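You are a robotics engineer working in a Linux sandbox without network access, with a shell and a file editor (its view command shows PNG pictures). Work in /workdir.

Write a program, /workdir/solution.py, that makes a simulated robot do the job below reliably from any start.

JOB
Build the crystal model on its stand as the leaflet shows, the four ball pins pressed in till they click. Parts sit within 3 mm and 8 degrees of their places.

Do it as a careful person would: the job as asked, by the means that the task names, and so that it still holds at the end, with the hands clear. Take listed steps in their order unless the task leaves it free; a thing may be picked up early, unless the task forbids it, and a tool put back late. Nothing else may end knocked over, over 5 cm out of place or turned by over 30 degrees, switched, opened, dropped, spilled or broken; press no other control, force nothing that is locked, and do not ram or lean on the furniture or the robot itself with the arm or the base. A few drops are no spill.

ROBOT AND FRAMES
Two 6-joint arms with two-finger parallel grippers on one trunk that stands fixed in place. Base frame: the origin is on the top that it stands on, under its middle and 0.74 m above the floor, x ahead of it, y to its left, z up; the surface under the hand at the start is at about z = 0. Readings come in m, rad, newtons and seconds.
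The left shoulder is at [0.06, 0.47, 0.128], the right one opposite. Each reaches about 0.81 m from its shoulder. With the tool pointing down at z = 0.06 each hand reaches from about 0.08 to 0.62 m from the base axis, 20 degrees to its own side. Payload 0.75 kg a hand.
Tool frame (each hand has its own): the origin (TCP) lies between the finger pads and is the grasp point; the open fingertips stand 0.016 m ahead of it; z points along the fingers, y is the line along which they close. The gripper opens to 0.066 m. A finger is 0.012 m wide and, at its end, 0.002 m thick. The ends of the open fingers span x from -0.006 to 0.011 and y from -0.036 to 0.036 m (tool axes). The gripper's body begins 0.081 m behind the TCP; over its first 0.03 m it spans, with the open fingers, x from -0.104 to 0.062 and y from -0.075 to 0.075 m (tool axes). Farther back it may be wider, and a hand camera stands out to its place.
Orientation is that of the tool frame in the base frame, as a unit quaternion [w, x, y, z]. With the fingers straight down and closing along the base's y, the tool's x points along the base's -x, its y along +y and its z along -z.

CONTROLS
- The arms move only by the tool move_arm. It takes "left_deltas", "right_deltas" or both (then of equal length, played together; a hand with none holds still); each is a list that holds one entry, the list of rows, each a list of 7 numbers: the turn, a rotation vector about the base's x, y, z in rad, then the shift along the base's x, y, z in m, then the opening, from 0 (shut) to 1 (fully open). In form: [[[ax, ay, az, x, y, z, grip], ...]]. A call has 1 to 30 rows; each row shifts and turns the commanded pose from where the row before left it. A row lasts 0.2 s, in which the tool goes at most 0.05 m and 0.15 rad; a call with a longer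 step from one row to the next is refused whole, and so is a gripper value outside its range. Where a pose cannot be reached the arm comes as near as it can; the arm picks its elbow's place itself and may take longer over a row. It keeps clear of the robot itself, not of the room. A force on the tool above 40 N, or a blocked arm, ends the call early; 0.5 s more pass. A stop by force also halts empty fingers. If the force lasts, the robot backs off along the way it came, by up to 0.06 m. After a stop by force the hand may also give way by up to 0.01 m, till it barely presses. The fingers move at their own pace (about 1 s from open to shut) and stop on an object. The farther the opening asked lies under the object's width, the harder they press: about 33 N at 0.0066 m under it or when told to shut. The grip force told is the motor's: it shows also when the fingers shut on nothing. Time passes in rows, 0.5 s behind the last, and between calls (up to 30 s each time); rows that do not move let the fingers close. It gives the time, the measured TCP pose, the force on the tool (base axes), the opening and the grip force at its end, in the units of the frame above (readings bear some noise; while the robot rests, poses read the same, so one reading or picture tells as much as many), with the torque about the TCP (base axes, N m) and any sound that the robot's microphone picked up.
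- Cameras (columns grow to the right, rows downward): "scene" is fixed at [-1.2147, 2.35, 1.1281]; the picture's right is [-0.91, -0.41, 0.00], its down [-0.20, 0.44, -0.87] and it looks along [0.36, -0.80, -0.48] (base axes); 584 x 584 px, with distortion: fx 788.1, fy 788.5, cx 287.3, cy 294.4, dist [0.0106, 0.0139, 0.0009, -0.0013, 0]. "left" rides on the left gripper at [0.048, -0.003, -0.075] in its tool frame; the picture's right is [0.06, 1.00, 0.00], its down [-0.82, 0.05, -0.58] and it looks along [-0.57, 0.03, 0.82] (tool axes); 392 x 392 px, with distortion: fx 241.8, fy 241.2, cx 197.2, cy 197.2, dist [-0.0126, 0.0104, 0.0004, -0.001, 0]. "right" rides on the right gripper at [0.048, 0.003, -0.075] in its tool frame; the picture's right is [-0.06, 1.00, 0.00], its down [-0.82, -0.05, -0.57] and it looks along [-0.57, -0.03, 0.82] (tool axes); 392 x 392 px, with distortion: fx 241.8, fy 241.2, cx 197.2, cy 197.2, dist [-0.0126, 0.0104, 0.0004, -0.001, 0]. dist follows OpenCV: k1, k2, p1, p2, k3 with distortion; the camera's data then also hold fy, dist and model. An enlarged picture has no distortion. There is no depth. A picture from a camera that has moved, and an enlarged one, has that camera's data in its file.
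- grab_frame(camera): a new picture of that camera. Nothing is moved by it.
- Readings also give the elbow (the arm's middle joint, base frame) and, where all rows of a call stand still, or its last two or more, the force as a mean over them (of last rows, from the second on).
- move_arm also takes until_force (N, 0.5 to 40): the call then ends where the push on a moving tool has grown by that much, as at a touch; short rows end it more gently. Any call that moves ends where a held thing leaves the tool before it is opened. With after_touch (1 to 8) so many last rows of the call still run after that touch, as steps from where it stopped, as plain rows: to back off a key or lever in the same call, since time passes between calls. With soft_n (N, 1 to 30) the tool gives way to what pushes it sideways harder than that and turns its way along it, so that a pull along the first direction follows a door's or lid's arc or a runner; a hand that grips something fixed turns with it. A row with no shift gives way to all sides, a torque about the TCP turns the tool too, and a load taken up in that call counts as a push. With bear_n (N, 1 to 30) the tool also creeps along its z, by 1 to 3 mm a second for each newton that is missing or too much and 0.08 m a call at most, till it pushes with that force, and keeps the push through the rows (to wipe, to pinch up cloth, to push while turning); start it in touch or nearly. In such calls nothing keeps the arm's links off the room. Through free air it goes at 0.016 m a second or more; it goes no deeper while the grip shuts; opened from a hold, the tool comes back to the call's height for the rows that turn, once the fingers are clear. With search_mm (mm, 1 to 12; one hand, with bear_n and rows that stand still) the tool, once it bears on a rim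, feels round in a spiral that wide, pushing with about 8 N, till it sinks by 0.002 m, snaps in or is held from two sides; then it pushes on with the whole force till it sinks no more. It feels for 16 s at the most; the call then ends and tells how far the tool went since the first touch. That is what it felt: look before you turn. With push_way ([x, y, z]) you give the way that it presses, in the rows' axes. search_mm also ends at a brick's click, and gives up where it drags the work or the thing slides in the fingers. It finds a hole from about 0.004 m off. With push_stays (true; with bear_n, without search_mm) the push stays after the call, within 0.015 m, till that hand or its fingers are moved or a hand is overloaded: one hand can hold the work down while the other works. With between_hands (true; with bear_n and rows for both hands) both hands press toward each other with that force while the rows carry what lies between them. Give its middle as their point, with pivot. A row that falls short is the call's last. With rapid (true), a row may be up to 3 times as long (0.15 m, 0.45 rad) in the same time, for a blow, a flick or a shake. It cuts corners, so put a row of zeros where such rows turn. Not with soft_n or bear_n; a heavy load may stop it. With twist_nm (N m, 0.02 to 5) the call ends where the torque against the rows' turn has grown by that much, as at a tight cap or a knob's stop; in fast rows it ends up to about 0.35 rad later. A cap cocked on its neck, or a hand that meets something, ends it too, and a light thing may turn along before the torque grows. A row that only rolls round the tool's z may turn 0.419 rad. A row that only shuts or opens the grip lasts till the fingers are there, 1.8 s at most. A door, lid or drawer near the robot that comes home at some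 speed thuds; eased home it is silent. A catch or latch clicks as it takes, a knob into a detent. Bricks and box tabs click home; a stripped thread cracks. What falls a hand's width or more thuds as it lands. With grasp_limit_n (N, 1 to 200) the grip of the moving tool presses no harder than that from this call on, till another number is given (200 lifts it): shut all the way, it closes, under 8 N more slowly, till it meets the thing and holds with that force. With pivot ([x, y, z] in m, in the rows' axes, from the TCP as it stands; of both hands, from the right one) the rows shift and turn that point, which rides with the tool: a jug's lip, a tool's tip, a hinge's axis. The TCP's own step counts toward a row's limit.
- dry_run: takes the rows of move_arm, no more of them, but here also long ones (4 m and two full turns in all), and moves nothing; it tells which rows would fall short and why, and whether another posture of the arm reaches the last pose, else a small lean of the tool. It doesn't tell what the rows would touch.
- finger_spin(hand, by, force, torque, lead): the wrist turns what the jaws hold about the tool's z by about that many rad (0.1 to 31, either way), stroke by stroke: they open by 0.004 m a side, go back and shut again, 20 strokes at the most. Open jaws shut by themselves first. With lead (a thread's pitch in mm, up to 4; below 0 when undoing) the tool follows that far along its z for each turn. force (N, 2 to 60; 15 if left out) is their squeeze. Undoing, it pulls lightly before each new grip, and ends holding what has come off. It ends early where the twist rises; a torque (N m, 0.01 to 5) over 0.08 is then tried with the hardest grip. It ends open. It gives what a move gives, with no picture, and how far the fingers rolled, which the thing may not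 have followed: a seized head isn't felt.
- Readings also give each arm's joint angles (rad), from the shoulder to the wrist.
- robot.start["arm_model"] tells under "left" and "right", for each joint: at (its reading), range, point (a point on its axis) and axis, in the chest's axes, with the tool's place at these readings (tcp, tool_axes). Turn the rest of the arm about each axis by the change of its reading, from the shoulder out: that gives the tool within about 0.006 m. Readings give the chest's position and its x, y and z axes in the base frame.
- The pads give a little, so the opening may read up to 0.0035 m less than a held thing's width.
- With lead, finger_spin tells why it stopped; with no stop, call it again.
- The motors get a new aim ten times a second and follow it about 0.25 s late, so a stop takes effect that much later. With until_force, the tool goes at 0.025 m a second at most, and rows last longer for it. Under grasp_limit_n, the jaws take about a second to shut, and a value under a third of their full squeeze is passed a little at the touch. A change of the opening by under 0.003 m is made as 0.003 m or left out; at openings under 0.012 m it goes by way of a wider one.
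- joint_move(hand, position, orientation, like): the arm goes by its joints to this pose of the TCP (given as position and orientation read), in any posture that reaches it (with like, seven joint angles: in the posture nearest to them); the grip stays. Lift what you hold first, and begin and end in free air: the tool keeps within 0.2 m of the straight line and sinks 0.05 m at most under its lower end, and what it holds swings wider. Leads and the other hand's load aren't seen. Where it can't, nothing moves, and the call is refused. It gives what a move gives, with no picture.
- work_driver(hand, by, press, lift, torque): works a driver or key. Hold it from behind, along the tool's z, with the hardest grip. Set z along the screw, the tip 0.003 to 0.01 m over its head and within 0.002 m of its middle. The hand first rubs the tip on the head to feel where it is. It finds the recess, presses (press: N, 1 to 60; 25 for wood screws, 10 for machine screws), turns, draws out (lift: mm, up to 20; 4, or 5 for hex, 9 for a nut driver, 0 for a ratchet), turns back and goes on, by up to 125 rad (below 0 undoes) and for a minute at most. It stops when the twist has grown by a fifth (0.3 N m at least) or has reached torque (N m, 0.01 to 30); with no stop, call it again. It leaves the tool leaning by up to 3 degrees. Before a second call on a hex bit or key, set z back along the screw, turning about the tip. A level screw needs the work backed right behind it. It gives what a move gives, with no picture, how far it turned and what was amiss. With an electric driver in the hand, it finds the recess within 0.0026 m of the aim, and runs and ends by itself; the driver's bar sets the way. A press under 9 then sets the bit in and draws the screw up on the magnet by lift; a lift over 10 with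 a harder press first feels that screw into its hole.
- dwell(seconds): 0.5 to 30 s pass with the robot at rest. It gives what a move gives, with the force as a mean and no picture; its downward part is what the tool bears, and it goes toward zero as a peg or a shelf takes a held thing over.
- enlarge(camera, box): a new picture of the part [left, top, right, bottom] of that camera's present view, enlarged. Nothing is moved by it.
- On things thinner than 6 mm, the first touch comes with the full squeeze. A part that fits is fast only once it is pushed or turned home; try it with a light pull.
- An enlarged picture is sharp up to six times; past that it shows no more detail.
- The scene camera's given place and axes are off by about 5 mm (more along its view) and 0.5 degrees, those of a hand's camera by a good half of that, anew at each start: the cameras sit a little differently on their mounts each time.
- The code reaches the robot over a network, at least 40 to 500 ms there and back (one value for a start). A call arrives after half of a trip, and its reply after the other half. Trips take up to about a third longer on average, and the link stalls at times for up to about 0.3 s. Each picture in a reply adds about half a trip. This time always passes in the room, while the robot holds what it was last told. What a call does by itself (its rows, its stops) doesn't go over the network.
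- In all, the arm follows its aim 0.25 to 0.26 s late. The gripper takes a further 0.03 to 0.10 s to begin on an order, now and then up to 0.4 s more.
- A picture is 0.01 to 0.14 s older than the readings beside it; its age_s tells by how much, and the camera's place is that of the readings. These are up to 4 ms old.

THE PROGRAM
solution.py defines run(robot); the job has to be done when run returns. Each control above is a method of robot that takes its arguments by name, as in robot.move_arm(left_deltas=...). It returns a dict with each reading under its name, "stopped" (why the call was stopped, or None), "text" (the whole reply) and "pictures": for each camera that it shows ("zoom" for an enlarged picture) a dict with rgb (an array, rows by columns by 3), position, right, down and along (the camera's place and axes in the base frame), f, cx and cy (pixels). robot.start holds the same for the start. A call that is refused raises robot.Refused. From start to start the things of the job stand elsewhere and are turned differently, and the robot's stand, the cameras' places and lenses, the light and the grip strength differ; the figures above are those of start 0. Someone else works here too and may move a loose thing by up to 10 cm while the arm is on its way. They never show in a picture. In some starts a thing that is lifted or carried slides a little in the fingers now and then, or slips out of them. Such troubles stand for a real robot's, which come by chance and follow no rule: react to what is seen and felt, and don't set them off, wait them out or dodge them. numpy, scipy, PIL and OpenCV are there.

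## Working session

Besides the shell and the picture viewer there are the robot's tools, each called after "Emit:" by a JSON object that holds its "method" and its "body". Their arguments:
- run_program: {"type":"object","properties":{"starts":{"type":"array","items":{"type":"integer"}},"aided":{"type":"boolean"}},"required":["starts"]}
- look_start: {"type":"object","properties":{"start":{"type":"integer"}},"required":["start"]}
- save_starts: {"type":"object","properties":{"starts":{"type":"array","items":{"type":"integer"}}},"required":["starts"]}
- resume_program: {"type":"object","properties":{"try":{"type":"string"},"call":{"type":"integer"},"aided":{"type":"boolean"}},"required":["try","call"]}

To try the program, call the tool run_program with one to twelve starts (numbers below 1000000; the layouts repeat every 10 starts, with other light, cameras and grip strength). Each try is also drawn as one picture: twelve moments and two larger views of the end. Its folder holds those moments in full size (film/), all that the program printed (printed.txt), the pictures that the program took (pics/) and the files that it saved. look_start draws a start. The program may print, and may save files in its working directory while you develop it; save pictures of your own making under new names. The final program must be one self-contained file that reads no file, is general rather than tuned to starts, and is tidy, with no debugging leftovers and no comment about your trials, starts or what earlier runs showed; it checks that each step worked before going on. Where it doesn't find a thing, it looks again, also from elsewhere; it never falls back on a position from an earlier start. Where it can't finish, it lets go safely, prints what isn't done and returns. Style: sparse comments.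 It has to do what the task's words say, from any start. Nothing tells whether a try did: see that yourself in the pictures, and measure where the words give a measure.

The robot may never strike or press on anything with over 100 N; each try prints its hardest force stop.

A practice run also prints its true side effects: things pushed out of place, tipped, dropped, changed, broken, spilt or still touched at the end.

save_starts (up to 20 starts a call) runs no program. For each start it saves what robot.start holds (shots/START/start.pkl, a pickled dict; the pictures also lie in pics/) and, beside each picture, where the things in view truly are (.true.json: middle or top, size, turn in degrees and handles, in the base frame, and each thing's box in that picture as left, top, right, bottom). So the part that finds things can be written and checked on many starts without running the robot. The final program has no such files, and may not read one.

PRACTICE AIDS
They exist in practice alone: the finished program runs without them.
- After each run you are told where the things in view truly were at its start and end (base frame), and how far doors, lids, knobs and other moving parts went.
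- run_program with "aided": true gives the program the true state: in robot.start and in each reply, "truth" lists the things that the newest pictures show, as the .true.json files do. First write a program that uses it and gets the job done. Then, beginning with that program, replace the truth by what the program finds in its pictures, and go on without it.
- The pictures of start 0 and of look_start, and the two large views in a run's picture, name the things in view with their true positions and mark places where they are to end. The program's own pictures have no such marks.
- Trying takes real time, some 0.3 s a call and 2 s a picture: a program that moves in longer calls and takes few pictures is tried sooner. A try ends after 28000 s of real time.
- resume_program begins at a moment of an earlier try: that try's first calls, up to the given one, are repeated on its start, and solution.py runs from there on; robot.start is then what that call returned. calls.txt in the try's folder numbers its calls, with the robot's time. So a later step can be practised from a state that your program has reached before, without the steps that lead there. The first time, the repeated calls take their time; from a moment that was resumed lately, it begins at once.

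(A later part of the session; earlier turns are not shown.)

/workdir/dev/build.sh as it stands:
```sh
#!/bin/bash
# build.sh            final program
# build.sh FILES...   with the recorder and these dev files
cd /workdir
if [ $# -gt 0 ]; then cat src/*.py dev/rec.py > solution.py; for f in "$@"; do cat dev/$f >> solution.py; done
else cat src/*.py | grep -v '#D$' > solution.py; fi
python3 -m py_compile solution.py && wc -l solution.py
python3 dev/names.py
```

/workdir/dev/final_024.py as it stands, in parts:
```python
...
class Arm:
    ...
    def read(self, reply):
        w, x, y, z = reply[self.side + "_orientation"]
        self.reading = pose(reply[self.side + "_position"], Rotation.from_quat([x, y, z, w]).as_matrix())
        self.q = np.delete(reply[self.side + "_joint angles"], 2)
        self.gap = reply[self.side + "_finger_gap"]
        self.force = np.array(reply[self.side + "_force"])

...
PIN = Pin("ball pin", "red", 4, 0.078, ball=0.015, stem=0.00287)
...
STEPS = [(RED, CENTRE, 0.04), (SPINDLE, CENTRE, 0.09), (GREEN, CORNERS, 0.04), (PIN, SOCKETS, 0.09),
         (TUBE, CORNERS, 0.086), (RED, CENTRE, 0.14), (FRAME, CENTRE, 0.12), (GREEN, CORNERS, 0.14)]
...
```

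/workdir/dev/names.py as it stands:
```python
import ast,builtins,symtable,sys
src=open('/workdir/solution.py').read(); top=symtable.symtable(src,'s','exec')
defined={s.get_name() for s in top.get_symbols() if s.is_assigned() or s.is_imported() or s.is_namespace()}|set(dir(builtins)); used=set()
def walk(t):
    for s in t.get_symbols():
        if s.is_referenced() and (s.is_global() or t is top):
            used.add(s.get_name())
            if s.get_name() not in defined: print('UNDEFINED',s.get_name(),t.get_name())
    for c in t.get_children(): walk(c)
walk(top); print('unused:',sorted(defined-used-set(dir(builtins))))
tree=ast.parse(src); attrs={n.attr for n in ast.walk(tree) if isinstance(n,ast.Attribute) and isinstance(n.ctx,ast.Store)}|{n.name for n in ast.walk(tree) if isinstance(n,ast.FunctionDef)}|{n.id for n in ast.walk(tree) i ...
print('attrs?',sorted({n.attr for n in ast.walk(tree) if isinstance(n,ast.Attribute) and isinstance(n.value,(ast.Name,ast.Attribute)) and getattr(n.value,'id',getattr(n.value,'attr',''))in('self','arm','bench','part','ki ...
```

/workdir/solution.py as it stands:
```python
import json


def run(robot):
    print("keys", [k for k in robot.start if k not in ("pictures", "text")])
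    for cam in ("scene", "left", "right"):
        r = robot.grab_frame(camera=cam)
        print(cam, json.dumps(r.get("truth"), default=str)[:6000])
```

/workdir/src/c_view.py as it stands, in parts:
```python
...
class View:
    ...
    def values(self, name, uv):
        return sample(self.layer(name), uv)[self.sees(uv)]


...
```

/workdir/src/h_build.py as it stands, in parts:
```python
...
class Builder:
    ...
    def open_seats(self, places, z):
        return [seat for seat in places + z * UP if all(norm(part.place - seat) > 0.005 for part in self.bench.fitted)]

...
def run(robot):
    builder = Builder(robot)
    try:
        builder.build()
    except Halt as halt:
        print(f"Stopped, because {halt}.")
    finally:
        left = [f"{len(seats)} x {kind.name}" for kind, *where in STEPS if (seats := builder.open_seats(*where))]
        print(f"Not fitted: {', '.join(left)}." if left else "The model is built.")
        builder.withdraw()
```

```bash
cd /workdir; python - <<'EOF'
import json,collections
for l in open('runs/025_start126/printed.txt'):
    k,_,v=l.partition(' ')
    if k=='keys': print(l); continue
    try: print(k,collections.Counter(t['name'] for t in json.loads(v)))
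    except Exception as e: print(k,'?',e)
EOF
ls runs/025_start126 runs/025_start126/pics | head -30; sed -n '/^class Builder/,/def goals/p' dev/final_024.py
```

```text
keys ['stopped', 'clock', 'left_position', 'left_orientation', 'left_force', 'left_torque', 'left_finger_gap', 'left_gripper_force', 'left_joint angles', 'left_elbow', 'right_position', 'right_orientation', 'right_force', 'right_torque', 'right_finger_gap', 'right_gripper_force', 'right_joint angles', 'right_elbow', "left joints allow a turn about the tool's z of", 'chest position', 'chest axes', 'stops so far', 'truth', 'arm_model']

scene Counter({'green bead': 8, 'black spacer tube': 4, 'red bead': 2, 'crystal model stand': 1, 'grey spindle bead': 1})
left Counter({'green bead': 8, 'black spacer tube': 4, 'red bead': 2, 'crystal model stand': 1, 'grey spindle bead': 1})
right Counter({'green bead': 8, 'black spacer tube': 4, 'red bead': 2, 'crystal model stand': 1, 'grey spindle bead': 1})
runs/025_start126:
calls.txt
film
film.png
pics
printed.txt
solution.py

runs/025_start126/pics:
958_scene.json
958_scene.png
959_left.json
959_left.png
960_right.json
960_right.png
class Builder:
    def __init__(self, robot):
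        self.robot, self.bench = robot, Bench()
        self.arms = [Arm(robot, "left"), Arm(robot, "right")]
        self.active = self.lost = None
        self.attempts, self.searched, self.rng = 0, False, np.random.default_rng(0)

    # ------------------------------------------------------------ moving and looking

    def use(self, arm):
        if self.active not in (arm, None):
            self.active.follow(route(self.bench, self.active, posture(self.active, *PARKED)))
        self.active = arm

    def travel(self, arm, q):
        self.use(arm)
        arm.follow(route(self.bench, arm, q))

    def arm_for(self, X):
        return min(self.arms, key=lambda arm: norm(X - arm.shoulder) - 0.2 * (arm is self.active))

    def picture(self, arm, spheres=None):
        """A picture of the whole view, or enlarged around some spheres."""
        camera = self.robot.start["pictures"][arm.side]
        size = side = len(camera["rgb"])
        corner = np.zeros(2)
        if spheres is not None:
            X = (spheres[:, None, :3] + spheres[:, None, 3:] * globe(40)).reshape(-1, 3)
            X = apply(inv(arm.camera_at(arm.q, arm.reading @ arm.mount)), X)
            uv = (X[:, :2] / X[:, 2:].clip(0.01) * camera["f"] + [camera["cx"], camera["cy"]]).clip(0, size)
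            side = np.clip(np.ptp(uv, axis=0).max(), size / 5, size)
            corner = ((uv.min(0) + uv.max(0) - side) / 2).clip(0, size - side)
        box = [int(v) for v in (*corner, *(corner.astype(int) + side))]
        return View(arm, self.robot.enlarge(camera=arm.side, box=box)["pictures"]["zoom"])

    def look_at(self, arm, X, radius, earlier=(), wanted=None):
        """Takes a picture of a place, from a wanted direction or else from a new one."""
        def penalty(ways):
            if wanted is not None:
                return 4 * angle(ways, wanted)
            alike = sum(8 * (0.62 - angle(ways, view.eye - X)).clip(0) for view in earlier)
            return alike + 6 * (angle(ways, UP) - 0.35 - 0.15 * len(earlier)).clip(0)

        if not arm.held:
            arm.grip = 1.0
        distances = np.array([0.23, 0.29, 0.37]) + 0.6 * max(radius - 0.07, 0)
        self.travel(arm, viewpoint(self.bench, arm, X, distances, penalty))
        return self.picture(arm, np.array([[*X, radius]]))

    def sweep(self, arm, variety=0.0):
        for *entry, roll in SURVEY:
            arm.follow([posture(arm, *entry, roll + self.rng.uniform(-variety, variety))])
            yield self.picture(arm)

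    # ------------------------------------------------------------ the survey

    def survey(self):
        for arm in self.arms:
            arm.follow([arm.joints_for(shifted(arm.tool(), [-0.03, -0.03 * arm.sign, 0.03]))[0], posture(arm, *PARKED)])
        calibrations = [self.calibrate(arm) for arm in self.arms]
        self.align(calibrations)
        for arm, calibration in zip(self.arms, calibrations):
            plate = Fit(plate_outline, pose(apply(arm.base(), arm.shoulder) * [1, 1, 0]), calibration.views,
                        [1e-4, 1e-4, 0.03, 0.01, 0.01, 1e-4], 0.015)
            self.bench.set_arm(arm.side, plate.T)
            self.bench.set_tray(arm.side, search_tray(calibration.views))
        self.bench.set_leaflet(search_leaflet([view for c in calibrations for view in c.views]).T)
        for calibration in calibrations:
            self.take_stock(calibration.views)

    def calibrate(self, arm):
        calibration, views = Calibration(arm), list(self.sweep(arm))
        arm.cast = colour_cast(views)
        for view in views:
            calibration.add(view)
        calibration.rematch()
        tray = search_tray(views)
        for view in views:
            fit = Fit(tray_outline, tray, [view], [0.005] * 3 + [0.003] * 3)
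            if fit.support > 0.7:
                calibration.add_board(view, fit, tray)
        calibration.solve(5)
        stand, sightings = search_stand(views, np.array([0.32, 0.0]), 0.3), 0
        for wrist in 2 * STAND_WRISTS:
            fit = self.circle_stand(arm, stand, wrist)
            if fit:
                stand, sightings = flat(*planar(fit.T)), sightings + 1
                calibration.add(fit.view)
                calibration.add_board(fit.view, fit, stand)
                calibration.solve(4)
            if sightings == len(STAND_WRISTS):
                break
        calibration.rematch()
        arm.follow([arm.q + RAISED, posture(arm, *PARKED)])
        if sightings < 2:
            raise Halt("the stand was not found")
        return calibration

    def circle_stand(self, arm, stand, wrist):
        T = pose(stand[:3, 3] + 0.03 * UP - TURNS @ (LENS + 0.29 * about(1, -0.28) @ UP), TURNS)
        q, usable = arm.joints_for(T)
        q = min(q[usable & (T[:, 2, 3] > CRUISE + 0.025)], key=lambda q: norm(q[3:] - wrist), default=arm.q)
        arm.follow([arm.q + RAISED, q + RAISED, q])
        return self.sight_stand(arm, self.picture(arm, placed(stand, np.c_[RODS + DECK * UP, [0.055] * 5])), stand)

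    def sight_stand(self, arm, view, guess):
        """Fits the stand in this picture, or else searches a wide one for it."""
        fitted, blockers = self.bench.fitted, self.bench.before_stand(arm)
        fit, enough = fit_stand(view, guess, fitted, blockers), 0.6 - 0.005 * len(fitted)
        if fit.support < enough:
            view = self.picture(arm)
            fit = fit_stand(view, search_stand([view], guess[:2, 3], 0.24, planar(guess)[2], fitted), fitted, blockers)
        fit.view = view
        landmarks = sum(fit.hits.get(layer, 0) for layer in ("brass", *RADIUS))
        return fit if fit.support > enough and landmarks > 10 else None

    def align(self, calibrations):
        """Shifts both arms' frames halfway toward each other, so that they agree on the stand."""
        states = [calibration.last_board() for calibration in calibrations]
        for i, wrist in zip((0, 1, 0, 1), STAND_WRISTS):
            arm = self.arms[i]
            fit = self.circle_stand(arm, flat(*states[i]), wrist)
            arm.follow([arm.q + RAISED, posture(arm, *PARKED)])
            if fit and norm(offset(fit.T, flat(*states[i]))[2:5] * [0.1, 1, 1]) < 0.004:
                break
            states[i] = planar(fit.T) if fit else states[i]
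        one, other = states
        other[2] -= np.round((other[2] - one[2]) / (np.pi / 2)) * np.pi / 2
        self.bench.stand = flat(*(one + other) / 2)
        for calibration, state in zip(calibrations, (one, other)):
            calibration.arm.origin = self.bench.stand @ inv(flat(*state))
            for view in calibration.views:
                view.place()

    def take_stock(self, views, near=None):
        y = -0.3 * views[0].arm.sign
        low, high = ((-0.05, y - 0.35), (0.62, y + 0.35)) if near is None else (near - 0.25, near + 0.25)
        self.bench.review_balls(views, 3 if near is None else 2)
        for kind in (SPINDLE, TUBE, FRAME):
            if self.bench.missing(kind) > 0:
                self.bench.look_for(kind, views, low, high)

    def search_near(self, X):
        arm, X, views = self.arm_for(X), X * [1, 1, 0], []
        for _ in range(3):
            views.append(self.look_at(arm, X, 0.22, views))
        self.take_stock(views, X)

    def search_all(self):
        with suppress(Halt):
            self.find_stand(self.arm_for(self.bench.site))
        for arm in self.arms:
            arm.grip = 1.0
            self.travel(arm, posture(arm, *SURVEY[0]))
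            views = list(self.sweep(arm, 0.7))
            self.bench.set_tray(arm.side, search_tray(views))
            self.take_stock(views)
        self.search_near(self.bench.site)

    def find_stand(self, arm, earlier=()):
        views = list(earlier)
        for _ in range(4):
            views.append(self.look_at(arm, self.bench.site + DECK * UP, 0.12, views))
            fit = self.sight_stand(arm, views[-1], self.bench.stand)
            if fit:
                return self.bench.move_stand(fit.T)
        raise Halt("the stand was not found")

    # ------------------------------------------------------------ picking up

    def inspect(self, part, arm):
        """Measures a loose part from two sides, or from more until its axis shows."""
        views, wanted = [], None
        while len(views) < 6:
            spheres = placed(part.T, part.kind.spheres())[:, :3]
            middle = (spheres.mean(0) + part.place) / 2
            views.append(self.look_at(arm, middle, max(0.06, norm(spheres - middle).max() + 0.035), views, wanted))
            if len(views) < 2:
                continue
            self.bench.review_balls(views)
            kind, blockers = part.kind, self.bench.blockers(part.place)
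            fit = fit_part(views, kind, part.T, 0.08, 0.001 if kind.layer in RADIUS else 0.003, blockers)
            alone = [credit(fit_part([view], kind, fit.T, 0.02, 0.001, blockers), [view], kind) for view in views]
            found = credit(fit, views, kind) > 0.42 or min(alone) > 0.65
            if part not in self.bench.loose or (not found and len(views) > 2):
                self.bench.forget(part)
                raise Missing(part.place)
            if not found:
                continue
            part.T = fit.T
            if kind.layer not in RADIUS:
                return
            if kind.layer == "red":
                axis, score = shaft_of(views[-3:], part.place, blockers)
                if score > 0.3 - 0.018 * len(views):
                    part.kind, part.T = PIN, aimed(part.T, axis)
                    return
            bead = GREEN if kind is GREEN else RED
            axis, score = axis_of(views, bead, part.place, UP, np.pi / 2)
            sight = max((unit(view.eye - part.place) @ axis for view in views), key=abs)
            if score > 0.46 - 0.03 * len(views) and (abs(sight) > 0.6 or len(views) > 4):
                part.kind, part.T = bead, aimed(part.T, axis)
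                return
            hint = score > 0.22 and abs(sight) < 0.6 and (wanted is None or abs(unit(wanted) @ axis) < 0.95)
            wanted = axis * np.sign(sight) if hint else unseen_side(views, part.place)
        raise Halt(f"a {part.kind.name} could not be made out")

    def plan_for(self, part, goals):
        """A way straight to the stand, or else to a place on the table from which there is one."""
        bench, kind = self.bench, part.kind
        options = {arm: grasps(bench, arm, part) for arm in self.arms}
        bench.forget(part)
        try:
            plans = [self.reachable_plan(arm, kind, options[arm], goals) for arm in self.arms]
            direct = min(filter(None, plans), key=lambda plan: plan.cost, default=None)
            if direct and direct.cost < 7:
                return direct
            takers = sorted(self.arms, key=lambda arm: min(norm(goal.T[:3, 3] - arm.shoulder) for goal in goals))
            for taker, giver in ((taker, giver) for taker in takers for giver in takers if options[giver]):
                for rest in resting_goals(bench, kind, giver, taker):
                    first = self.reachable_plan(giver, kind, options[giver], [rest])
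                    second = first and best_plan(bench, taker, kind, grasps(bench, taker, Part(kind, rest.T)), goals)
                    if second and (not direct or max(first.cost, second.cost) < direct.cost - 2):
                        return first
            if not direct:
                raise Halt(f"no way was found to take a {kind.name} to the stand")
            return direct
        finally:
            bench.loose.append(part)

    def reachable_plan(self, arm, kind, options, goals):
        """The best plan whose grasp the robot itself allows; others are struck from the options."""
        while plan := best_plan(self.bench, arm, kind, options, goals):
            tool = plan.grasp.tool
            path = arm.joints_for(np.array([backed(tool, BACK_OFF), backed(tool, -0.002), lifted(arm, tool)]))[0]
            if foot_room(arm, path, plan.grasp.gap).min() > 0.025:
                return plan
            self.use(arm)
            if abs(arm.gap - plan.grasp.gap) > 0.003:
                arm.set_gap(plan.grasp.gap)
            if arm.can_follow([path[0] + 2 * RAISED, *path]):
                return plan
            options[:] = [grasp for grasp in options if norm(offset(grasp.tool, tool) * [1, 1, 1, 8, 8, 8]) > 0.12]
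        return None

    def pick(self, part, arm, grasp):
        kind, tool = part.kind, grasp.tool
        self.use(arm)
        arm.set_gap(grasp.gap)
        self.travel(arm, arm.joints_for(backed(tool, BACK_OFF))[0])
        view = self.picture(arm, placed(part.T, kind.spheres() + [0, 0, 0, 0.008]))
        fit = fit_part([view], kind, part.T, 0.01, 0.002, self.bench.blockers(part.place))
        if fit.support < 0.5:
            part.doubted_by = arm
            raise Halt(f"the {kind.name} is no longer where it was")
        tool = shifted(tool, (fit.T[:3, 3] - part.place) * [1, 1, 0.5])
        if not arm.approach(tool, min(0.004, 0.0155 - grasp.depth)):
            arm.glide(backed(tool, BACK_OFF))
            raise Halt(f"the fingers did not get around the {kind.name}")
        arm.held, arm.hold, arm.width, self.attempts = kind, grasp.hold, grasp.width, 0
        arm.set_gap(0)
        if arm.has_lost() or arm.gap > grasp.width + 0.0025:
            arm.held = None
            arm.set_gap(grasp.gap)
            arm.glide(backed(tool, BACK_OFF))
            raise Halt(f"the fingers missed the {kind.name}")
        arm.first_gap = arm.gap
        self.bench.forget(part)
        arm.glide(lifted(arm, tool))

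    def measure_hold(self, arm, cones=(0.45, 1.2)):
        """Finds how the part sits in the fingers, and tells whether that showed clearly."""
        kind, T = arm.held, arm.tool() @ arm.hold
        if arm.has_lost():
            raise Halt(f"the {kind.name} has left the fingers")
        for cone in cones:
            view = self.picture(arm, placed(T, kind.spheres() + [0, 0, 0, 0.008 + 0.4 * cone * kind.foot]))
            found, clear = fit_held(view, kind, T, arm.tool() @ pose([PAD_X, 0, 0.006]), cone)
            arm.hold = inv(arm.tool()) @ found
            if clear:
                return True
        if kind is FRAME and arm.gap < arm.first_gap - 0.0008:  # its bar has rolled over: the frame hangs down
            tips = pose([arm.hold[0, 3], 0, 0.012])
            arm.hold = tips @ pose(R=swing(apply(inv(tips), arm.hold[:3, 3]), UP)) @ inv(tips) @ arm.hold
        return False

    # ------------------------------------------------------------ setting down

    def hover(self, arm, plan):
        return arm.joints_for(shifted(plan.T, plan.goal.rise * UP) @ inv(arm.hold))[0]

    def plan_held(self, arm, goals):
        return best_plan(self.bench, arm, arm.held, [Grasp(0, arm.hold)], goals)

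    def lower(self, arm, T, height, step=0.012, free=True):
        tool = shifted(T, height * UP) @ inv(arm.hold)
        arm.glide(tool, step, free)
        return tool

    def release(self, arm):
        gap, arm.held = arm.held.width + RELEASE_PLAY, None
        arm.set_gap(gap)

    def put_down(self, arm, goal=None):
        """Lays the held part on the table: at the goal if it can, or else wherever there is room."""
        bench, kind = self.bench, arm.held
        self.measure_hold(arm, (0.45,))
        goals = chain([goal] * bool(goal), resting_goals(bench, kind, arm, arm, arm.hold))
        plan = next(filter(None, (self.plan_held(arm, [goal]) for goal in goals)), None)
        if not plan:
            raise Halt(f"there is no room to put the {kind.name} down")
        self.travel(arm, self.hover(arm, plan))
        self.measure_hold(arm, (0.45,))
        self.lower(arm, plan.T, plan.fall + 0.008)
        self.lower(arm, plan.T, plan.fall - 0.001, 0.006, False)
        self.release(arm)
        bench.loose.append(Part(kind, plan.T, -0.8))
        arm.glide(shifted(arm.tool(), LIFT * UP))

    def goals(self, kind, seats):
```

```bash
cd /workdir && cat > dev/check_end.py <<'EOF'
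import numpy as np


def run(robot):
    r = robot.grab_frame(camera="scene")
    cam = r["pictures"]["scene"]
    stand = next(t for t in r["truth"] if "stand" in t["name"])
    c, yaw = np.array(stand["centre"]), np.radians(stand["yaw"])
    R = np.array([cam[k] for k in ("right", "down", "along")])

    def uv(X):
        Y = R @ (X - cam["position"])
        return Y[:2] / Y[2] * cam["f"] + [cam["cx"], cam["cy"]]

    seats = [np.array([c[0] + 0.05 * np.cos(yaw + k * np.pi / 2), c[1] + 0.05 * np.sin(yaw + k * np.pi / 2), 0.09]) for k in range(4)]
    seen = {}
    for X in seats + [s + [0, 0, 0.03] for s in seats]:
        u, v = uv(X)
        for h in (4, 6, 8, 12, 16):
            try:
                z = robot.enlarge(camera="scene", box=[int(u - h), int(v - h), int(u + h), int(v + h)])
            except robot.Refused as e:
                continue
            print("box", h, len(z.get("truth", [])), end="; ")
            for t in z.get("truth", []):
                if "pin" in t["name"].split() or "frame" in t["name"]:
                    seen[tuple(t["centre"])] = t
            break
    u, v = uv(c)
    robot.enlarge(camera="scene", box=[int(u - 45), int(v - 45), int(u + 45), int(v + 45)])
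    print("\nseats", np.round(seats, 4).tolist())
    for t in seen.values():
        print(t)
EOF
cp dev/check_end.py solution.py
```

```text
(no output)
```

Emit:
{"method": "resume_program", "body": {"try": "024_start126", "call": 892, "aided": true}}

```text
start 126: the program ran to its end; ended at 1910 s after 10 calls; force stops 0; side effects: none; picture: runs/026_start126/film.png
truly, at the start (base frame, m): crystal model stand middle [0.238, -0.094, 0.075], turned 36.0 degrees; green bead middle [0.116, 0.355, 0.016], turned -118.0 degrees; green bead middle [0.077, 0.243, 0.016], turned -131.0 degrees; green bead middle [0.16, 0.17, 0.017], turned 61.0 degrees; green bead middle [0.453, 0.252, 0.025], turned 150.0 degrees; red bead middle [0.239, 0.195, 0.023], turned 114.0 degrees; green bead middle [0.353, 0.123, 0.025], turned -75.0 degrees; green bead middle [0.55, 0.178, 0.017], turned -9.0 degrees; green bead middle [0.403, 0.379, 0.016], turned 0.0 degrees; green bead middle [0.491, 0.378, 0.016], turned 86.0 degrees; red bead middle [0.413, 0.106, 0.023], turned -139.0 degrees; grey spindle bead middle [0.464, 0.305, 0.045], turned -66.0 degrees; black spacer tube middle [0.255, -0.26, 0.039], turned -90.0 degrees; black spacer tube middle [0.315, -0.26, 0.039], turned -90.0 degrees; black spacer tube middle [0.375, -0.26, 0.039], turned -90.0 degrees; black spacer tube middle [0.435, -0.26, 0.039], turned -90.0 degrees
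truly, at the end (base frame, m): crystal model stand middle [0.237, -0.094, 0.075], turned 36.0 degrees; green bead middle [0.249, -0.024, 0.14], turned 24.0 degrees; green bead middle [0.308, -0.105, 0.04], turned 27.0 degrees; green bead middle [0.168, -0.082, 0.04], turned -63.0 degrees; green bead middle [0.226, -0.164, 0.04], turned 133.0 degrees; red bead middle [0.237, -0.094, 0.14], turned 75.0 degrees; green bead middle [0.249, -0.024, 0.04], turned 52.0 degrees; green bead middle [0.226, -0.164, 0.14], turned -11.0 degrees; green bead middle [0.168, -0.082, 0.14], turned 8.0 degrees; green bead middle [0.307, -0.104, 0.14], turned 108.0 degrees; red bead middle [0.238, -0.094, 0.04], turned 161.0 degrees; grey spindle bead middle [0.237, -0.093, 0.09], turned -179.0 degrees; black spacer tube middle [0.226, -0.164, 0.086], turned -38.0 degrees; black spacer tube middle [0.307, -0.105, 0.086], turned -40.0 degrees; black spacer tube middle [0.168, -0.083, 0.086], turned 68.0 degrees; black spacer tube middle [0.249, -0.024, 0.086], turned -38.0 degrees
box 4 16; box 4 16; box 4 16; box 4 16; box 4 16; box 4 16; box 4 16; box 4 16; 
seats [[0.2775, -0.0646, 0.09], [0.2076, -0.0535, 0.09], [0.1965, -0.1234, 0.09], [0.2664, -0.1345, 0.09]]
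```

```bash
cd /workdir && cp dev/final_024.py solution.py && cat runs/026_start126/printed.txt; ls runs/026_start126/pics
```

```text
box 4 16; box 4 16; box 4 16; box 4 16; box 4 16; box 4 16; box 4 16; box 4 16; 
seats [[0.2775, -0.0646, 0.09], [0.2076, -0.0535, 0.09], [0.1965, -0.1234, 0.09], [0.2664, -0.1345, 0.09]]
959_scene.json
959_scene.png
960_zoom.json
960_zoom.png
961_zoom.json
961_zoom.png
962_zoom.json
962_zoom.png
963_zoom.json
963_zoom.png
964_zoom.json
964_zoom.png
965_zoom.json
965_zoom.png
966_zoom.json
966_zoom.png
967_zoom.json
967_zoom.png
968_zoom.json
968_zoom.png
```

View /workdir/runs/026_start126/pics/968_zoom.png

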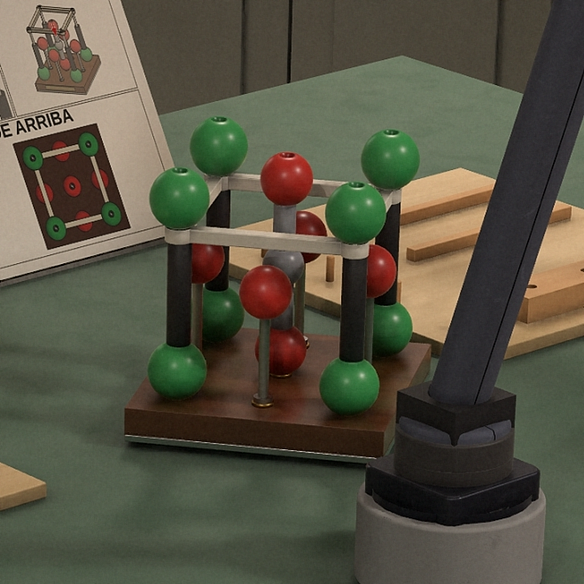

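```bash
cd /workdir && grep -n "clicked\|setbacks < 2\|The model is built\|self.attempts, self.searched" src/*.py; sed -n '/^class Part/,/^class Bench/p' solution.py; grep -h -i -B1 -A1 "snap" runs/020_start10[0-2]/printed.txt | cut -c1-260 | head -50; grep -c "did not click" runs/02[01]_start*/printed.txt
```

```text
src/b_arm.py:48:        self.clicked, self.failed_grasps = False, []
src/b_arm.py:139:            self.clicked |= "snap" in reply["text"] or "click" in reply["text"]
src/b_arm.py:226:            if self.clicked or norm(self.force) > 37:
src/h_build.py:35:        self.attempts, self.searched, self.rng = 0, False, np.random.default_rng(0)
src/h_build.py:435:        if kind is PIN and not any(arm.clicked for arm in self.arms):
src/h_build.py:447:                self.arms[0].clicked = self.arms[1].clicked = False
src/h_build.py:472:        if not arm.clicked and part.setbacks < 2:
src/h_build.py:510:        self.searched = self.arms[0].clicked = self.arms[1].clicked = False
src/h_build.py:558:        print(f"Not fitted: {', '.join(left)}." if left else "The model is built.")
class Part:
    def __init__(self, kind, T, setbacks=0, support=1.0):
        self.kind, self.T, self.setbacks, self.support, self.doubted_by = kind, T, setbacks, support, None

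    @property
    def place(self):
        return self.T[:3, 3]


class Bench:
runs/020_start100/printed.txt:0
runs/020_start101/printed.txt:0
runs/020_start102/printed.txt:0
runs/020_start103/printed.txt:0
runs/020_start104/printed.txt:0
runs/020_start105/printed.txt:0
runs/020_start106/printed.txt:0
runs/020_start107/printed.txt:0
runs/020_start108/printed.txt:0
runs/020_start109/printed.txt:0
runs/021_start110/printed.txt:0
runs/021_start111/printed.txt:0
runs/021_start112/printed.txt:0
runs/021_start113/printed.txt:0
runs/021_start114/printed.txt:0
runs/021_start115/printed.txt:0
runs/021_start116/printed.txt:0
runs/021_start117/printed.txt:0
runs/021_start118/printed.txt:0
runs/021_start119/printed.txt:0
```

```bash
cd /workdir && python - <<'EOF'
p='src/h_build.py'; s=open(p).read()
def rep(a,b):
    global s
    assert s.count(a)==1,(a,s.count(a)); s=s.replace(a,b)
rep("self.attempts, self.searched, self.rng = 0, False, np.random.default_rng(0)",
    "self.attempts, self.silent_pins, self.searched, self.rng = 0, 0, False, np.random.default_rng(0)")
rep("                self.arms[0].clicked = self.arms[1].clicked = False\n",
    "                self.silent_pins += kind is PIN and not any(arm.clicked for arm in self.arms)\n"
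    "                self.arms[0].clicked = self.arms[1].clicked = False\n")
rep('''        left = [f"{len(seats)} x {kind.name}" for kind, *where in STEPS if (seats := builder.open_seats(*where))]
        print(f"Not fitted: {', '.join(left)}." if left else "The model is built.")
''','''        left = [f"{len(seats)} x {kind.name} not fitted" for kind, *where in STEPS
                if (seats := builder.open_seats(*where))]
        if builder.silent_pins:
            left.append(f"{builder.silent_pins} x {PIN.name} not heard to click")
        print(f"Not done: {', '.join(left)}." if left else "The model is built, and all four pins have clicked.")
''')
open(p,'w').write(s)
EOF
dev/build.sh; diff dev/final_024.py solution.py; cp solution.py dev/final_027.py; grep -rhoi ".\{60\}\(snap\|click\).\{40\}" runs/020_start10[0-9]/ 2>/dev/null | grep -av "self\.\|arm\." | sort | uniq -c | sort -rn | head -5; ls runs/020_start100
```

```text
2126 solution.py
unused: ['run']
attrs? ['sum']
1617c1617
<         self.attempts, self.searched, self.rng = 0, False, np.random.default_rng(0)
---
>         self.attempts, self.silent_pins, self.searched, self.rng = 0, 0, False, np.random.default_rng(0)
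2013a2014
>                 self.silent_pins += kind is PIN and not any(arm.clicked for arm in self.arms)
2120,2121c2121,2125
<         left = [f"{len(seats)} x {kind.name}" for kind, *where in STEPS if (seats := builder.open_seats(*where))]
<         print(f"Not fitted: {', '.join(left)}." if left else "The model is built.")
---
>         left = [f"{len(seats)} x {kind.name} not fitted" for kind, *where in STEPS
>                 if (seats := builder.open_seats(*where))]
>         if builder.silent_pins:
>             left.append(f"{builder.silent_pins} x {PIN.name} not heard to click")
>         print(f"Not done: {', '.join(left)}." if left else "The model is built, and all four pins have clicked.")
calls.txt
film.png
log.pkl
notes.txt
printed.txt
solution.py
```

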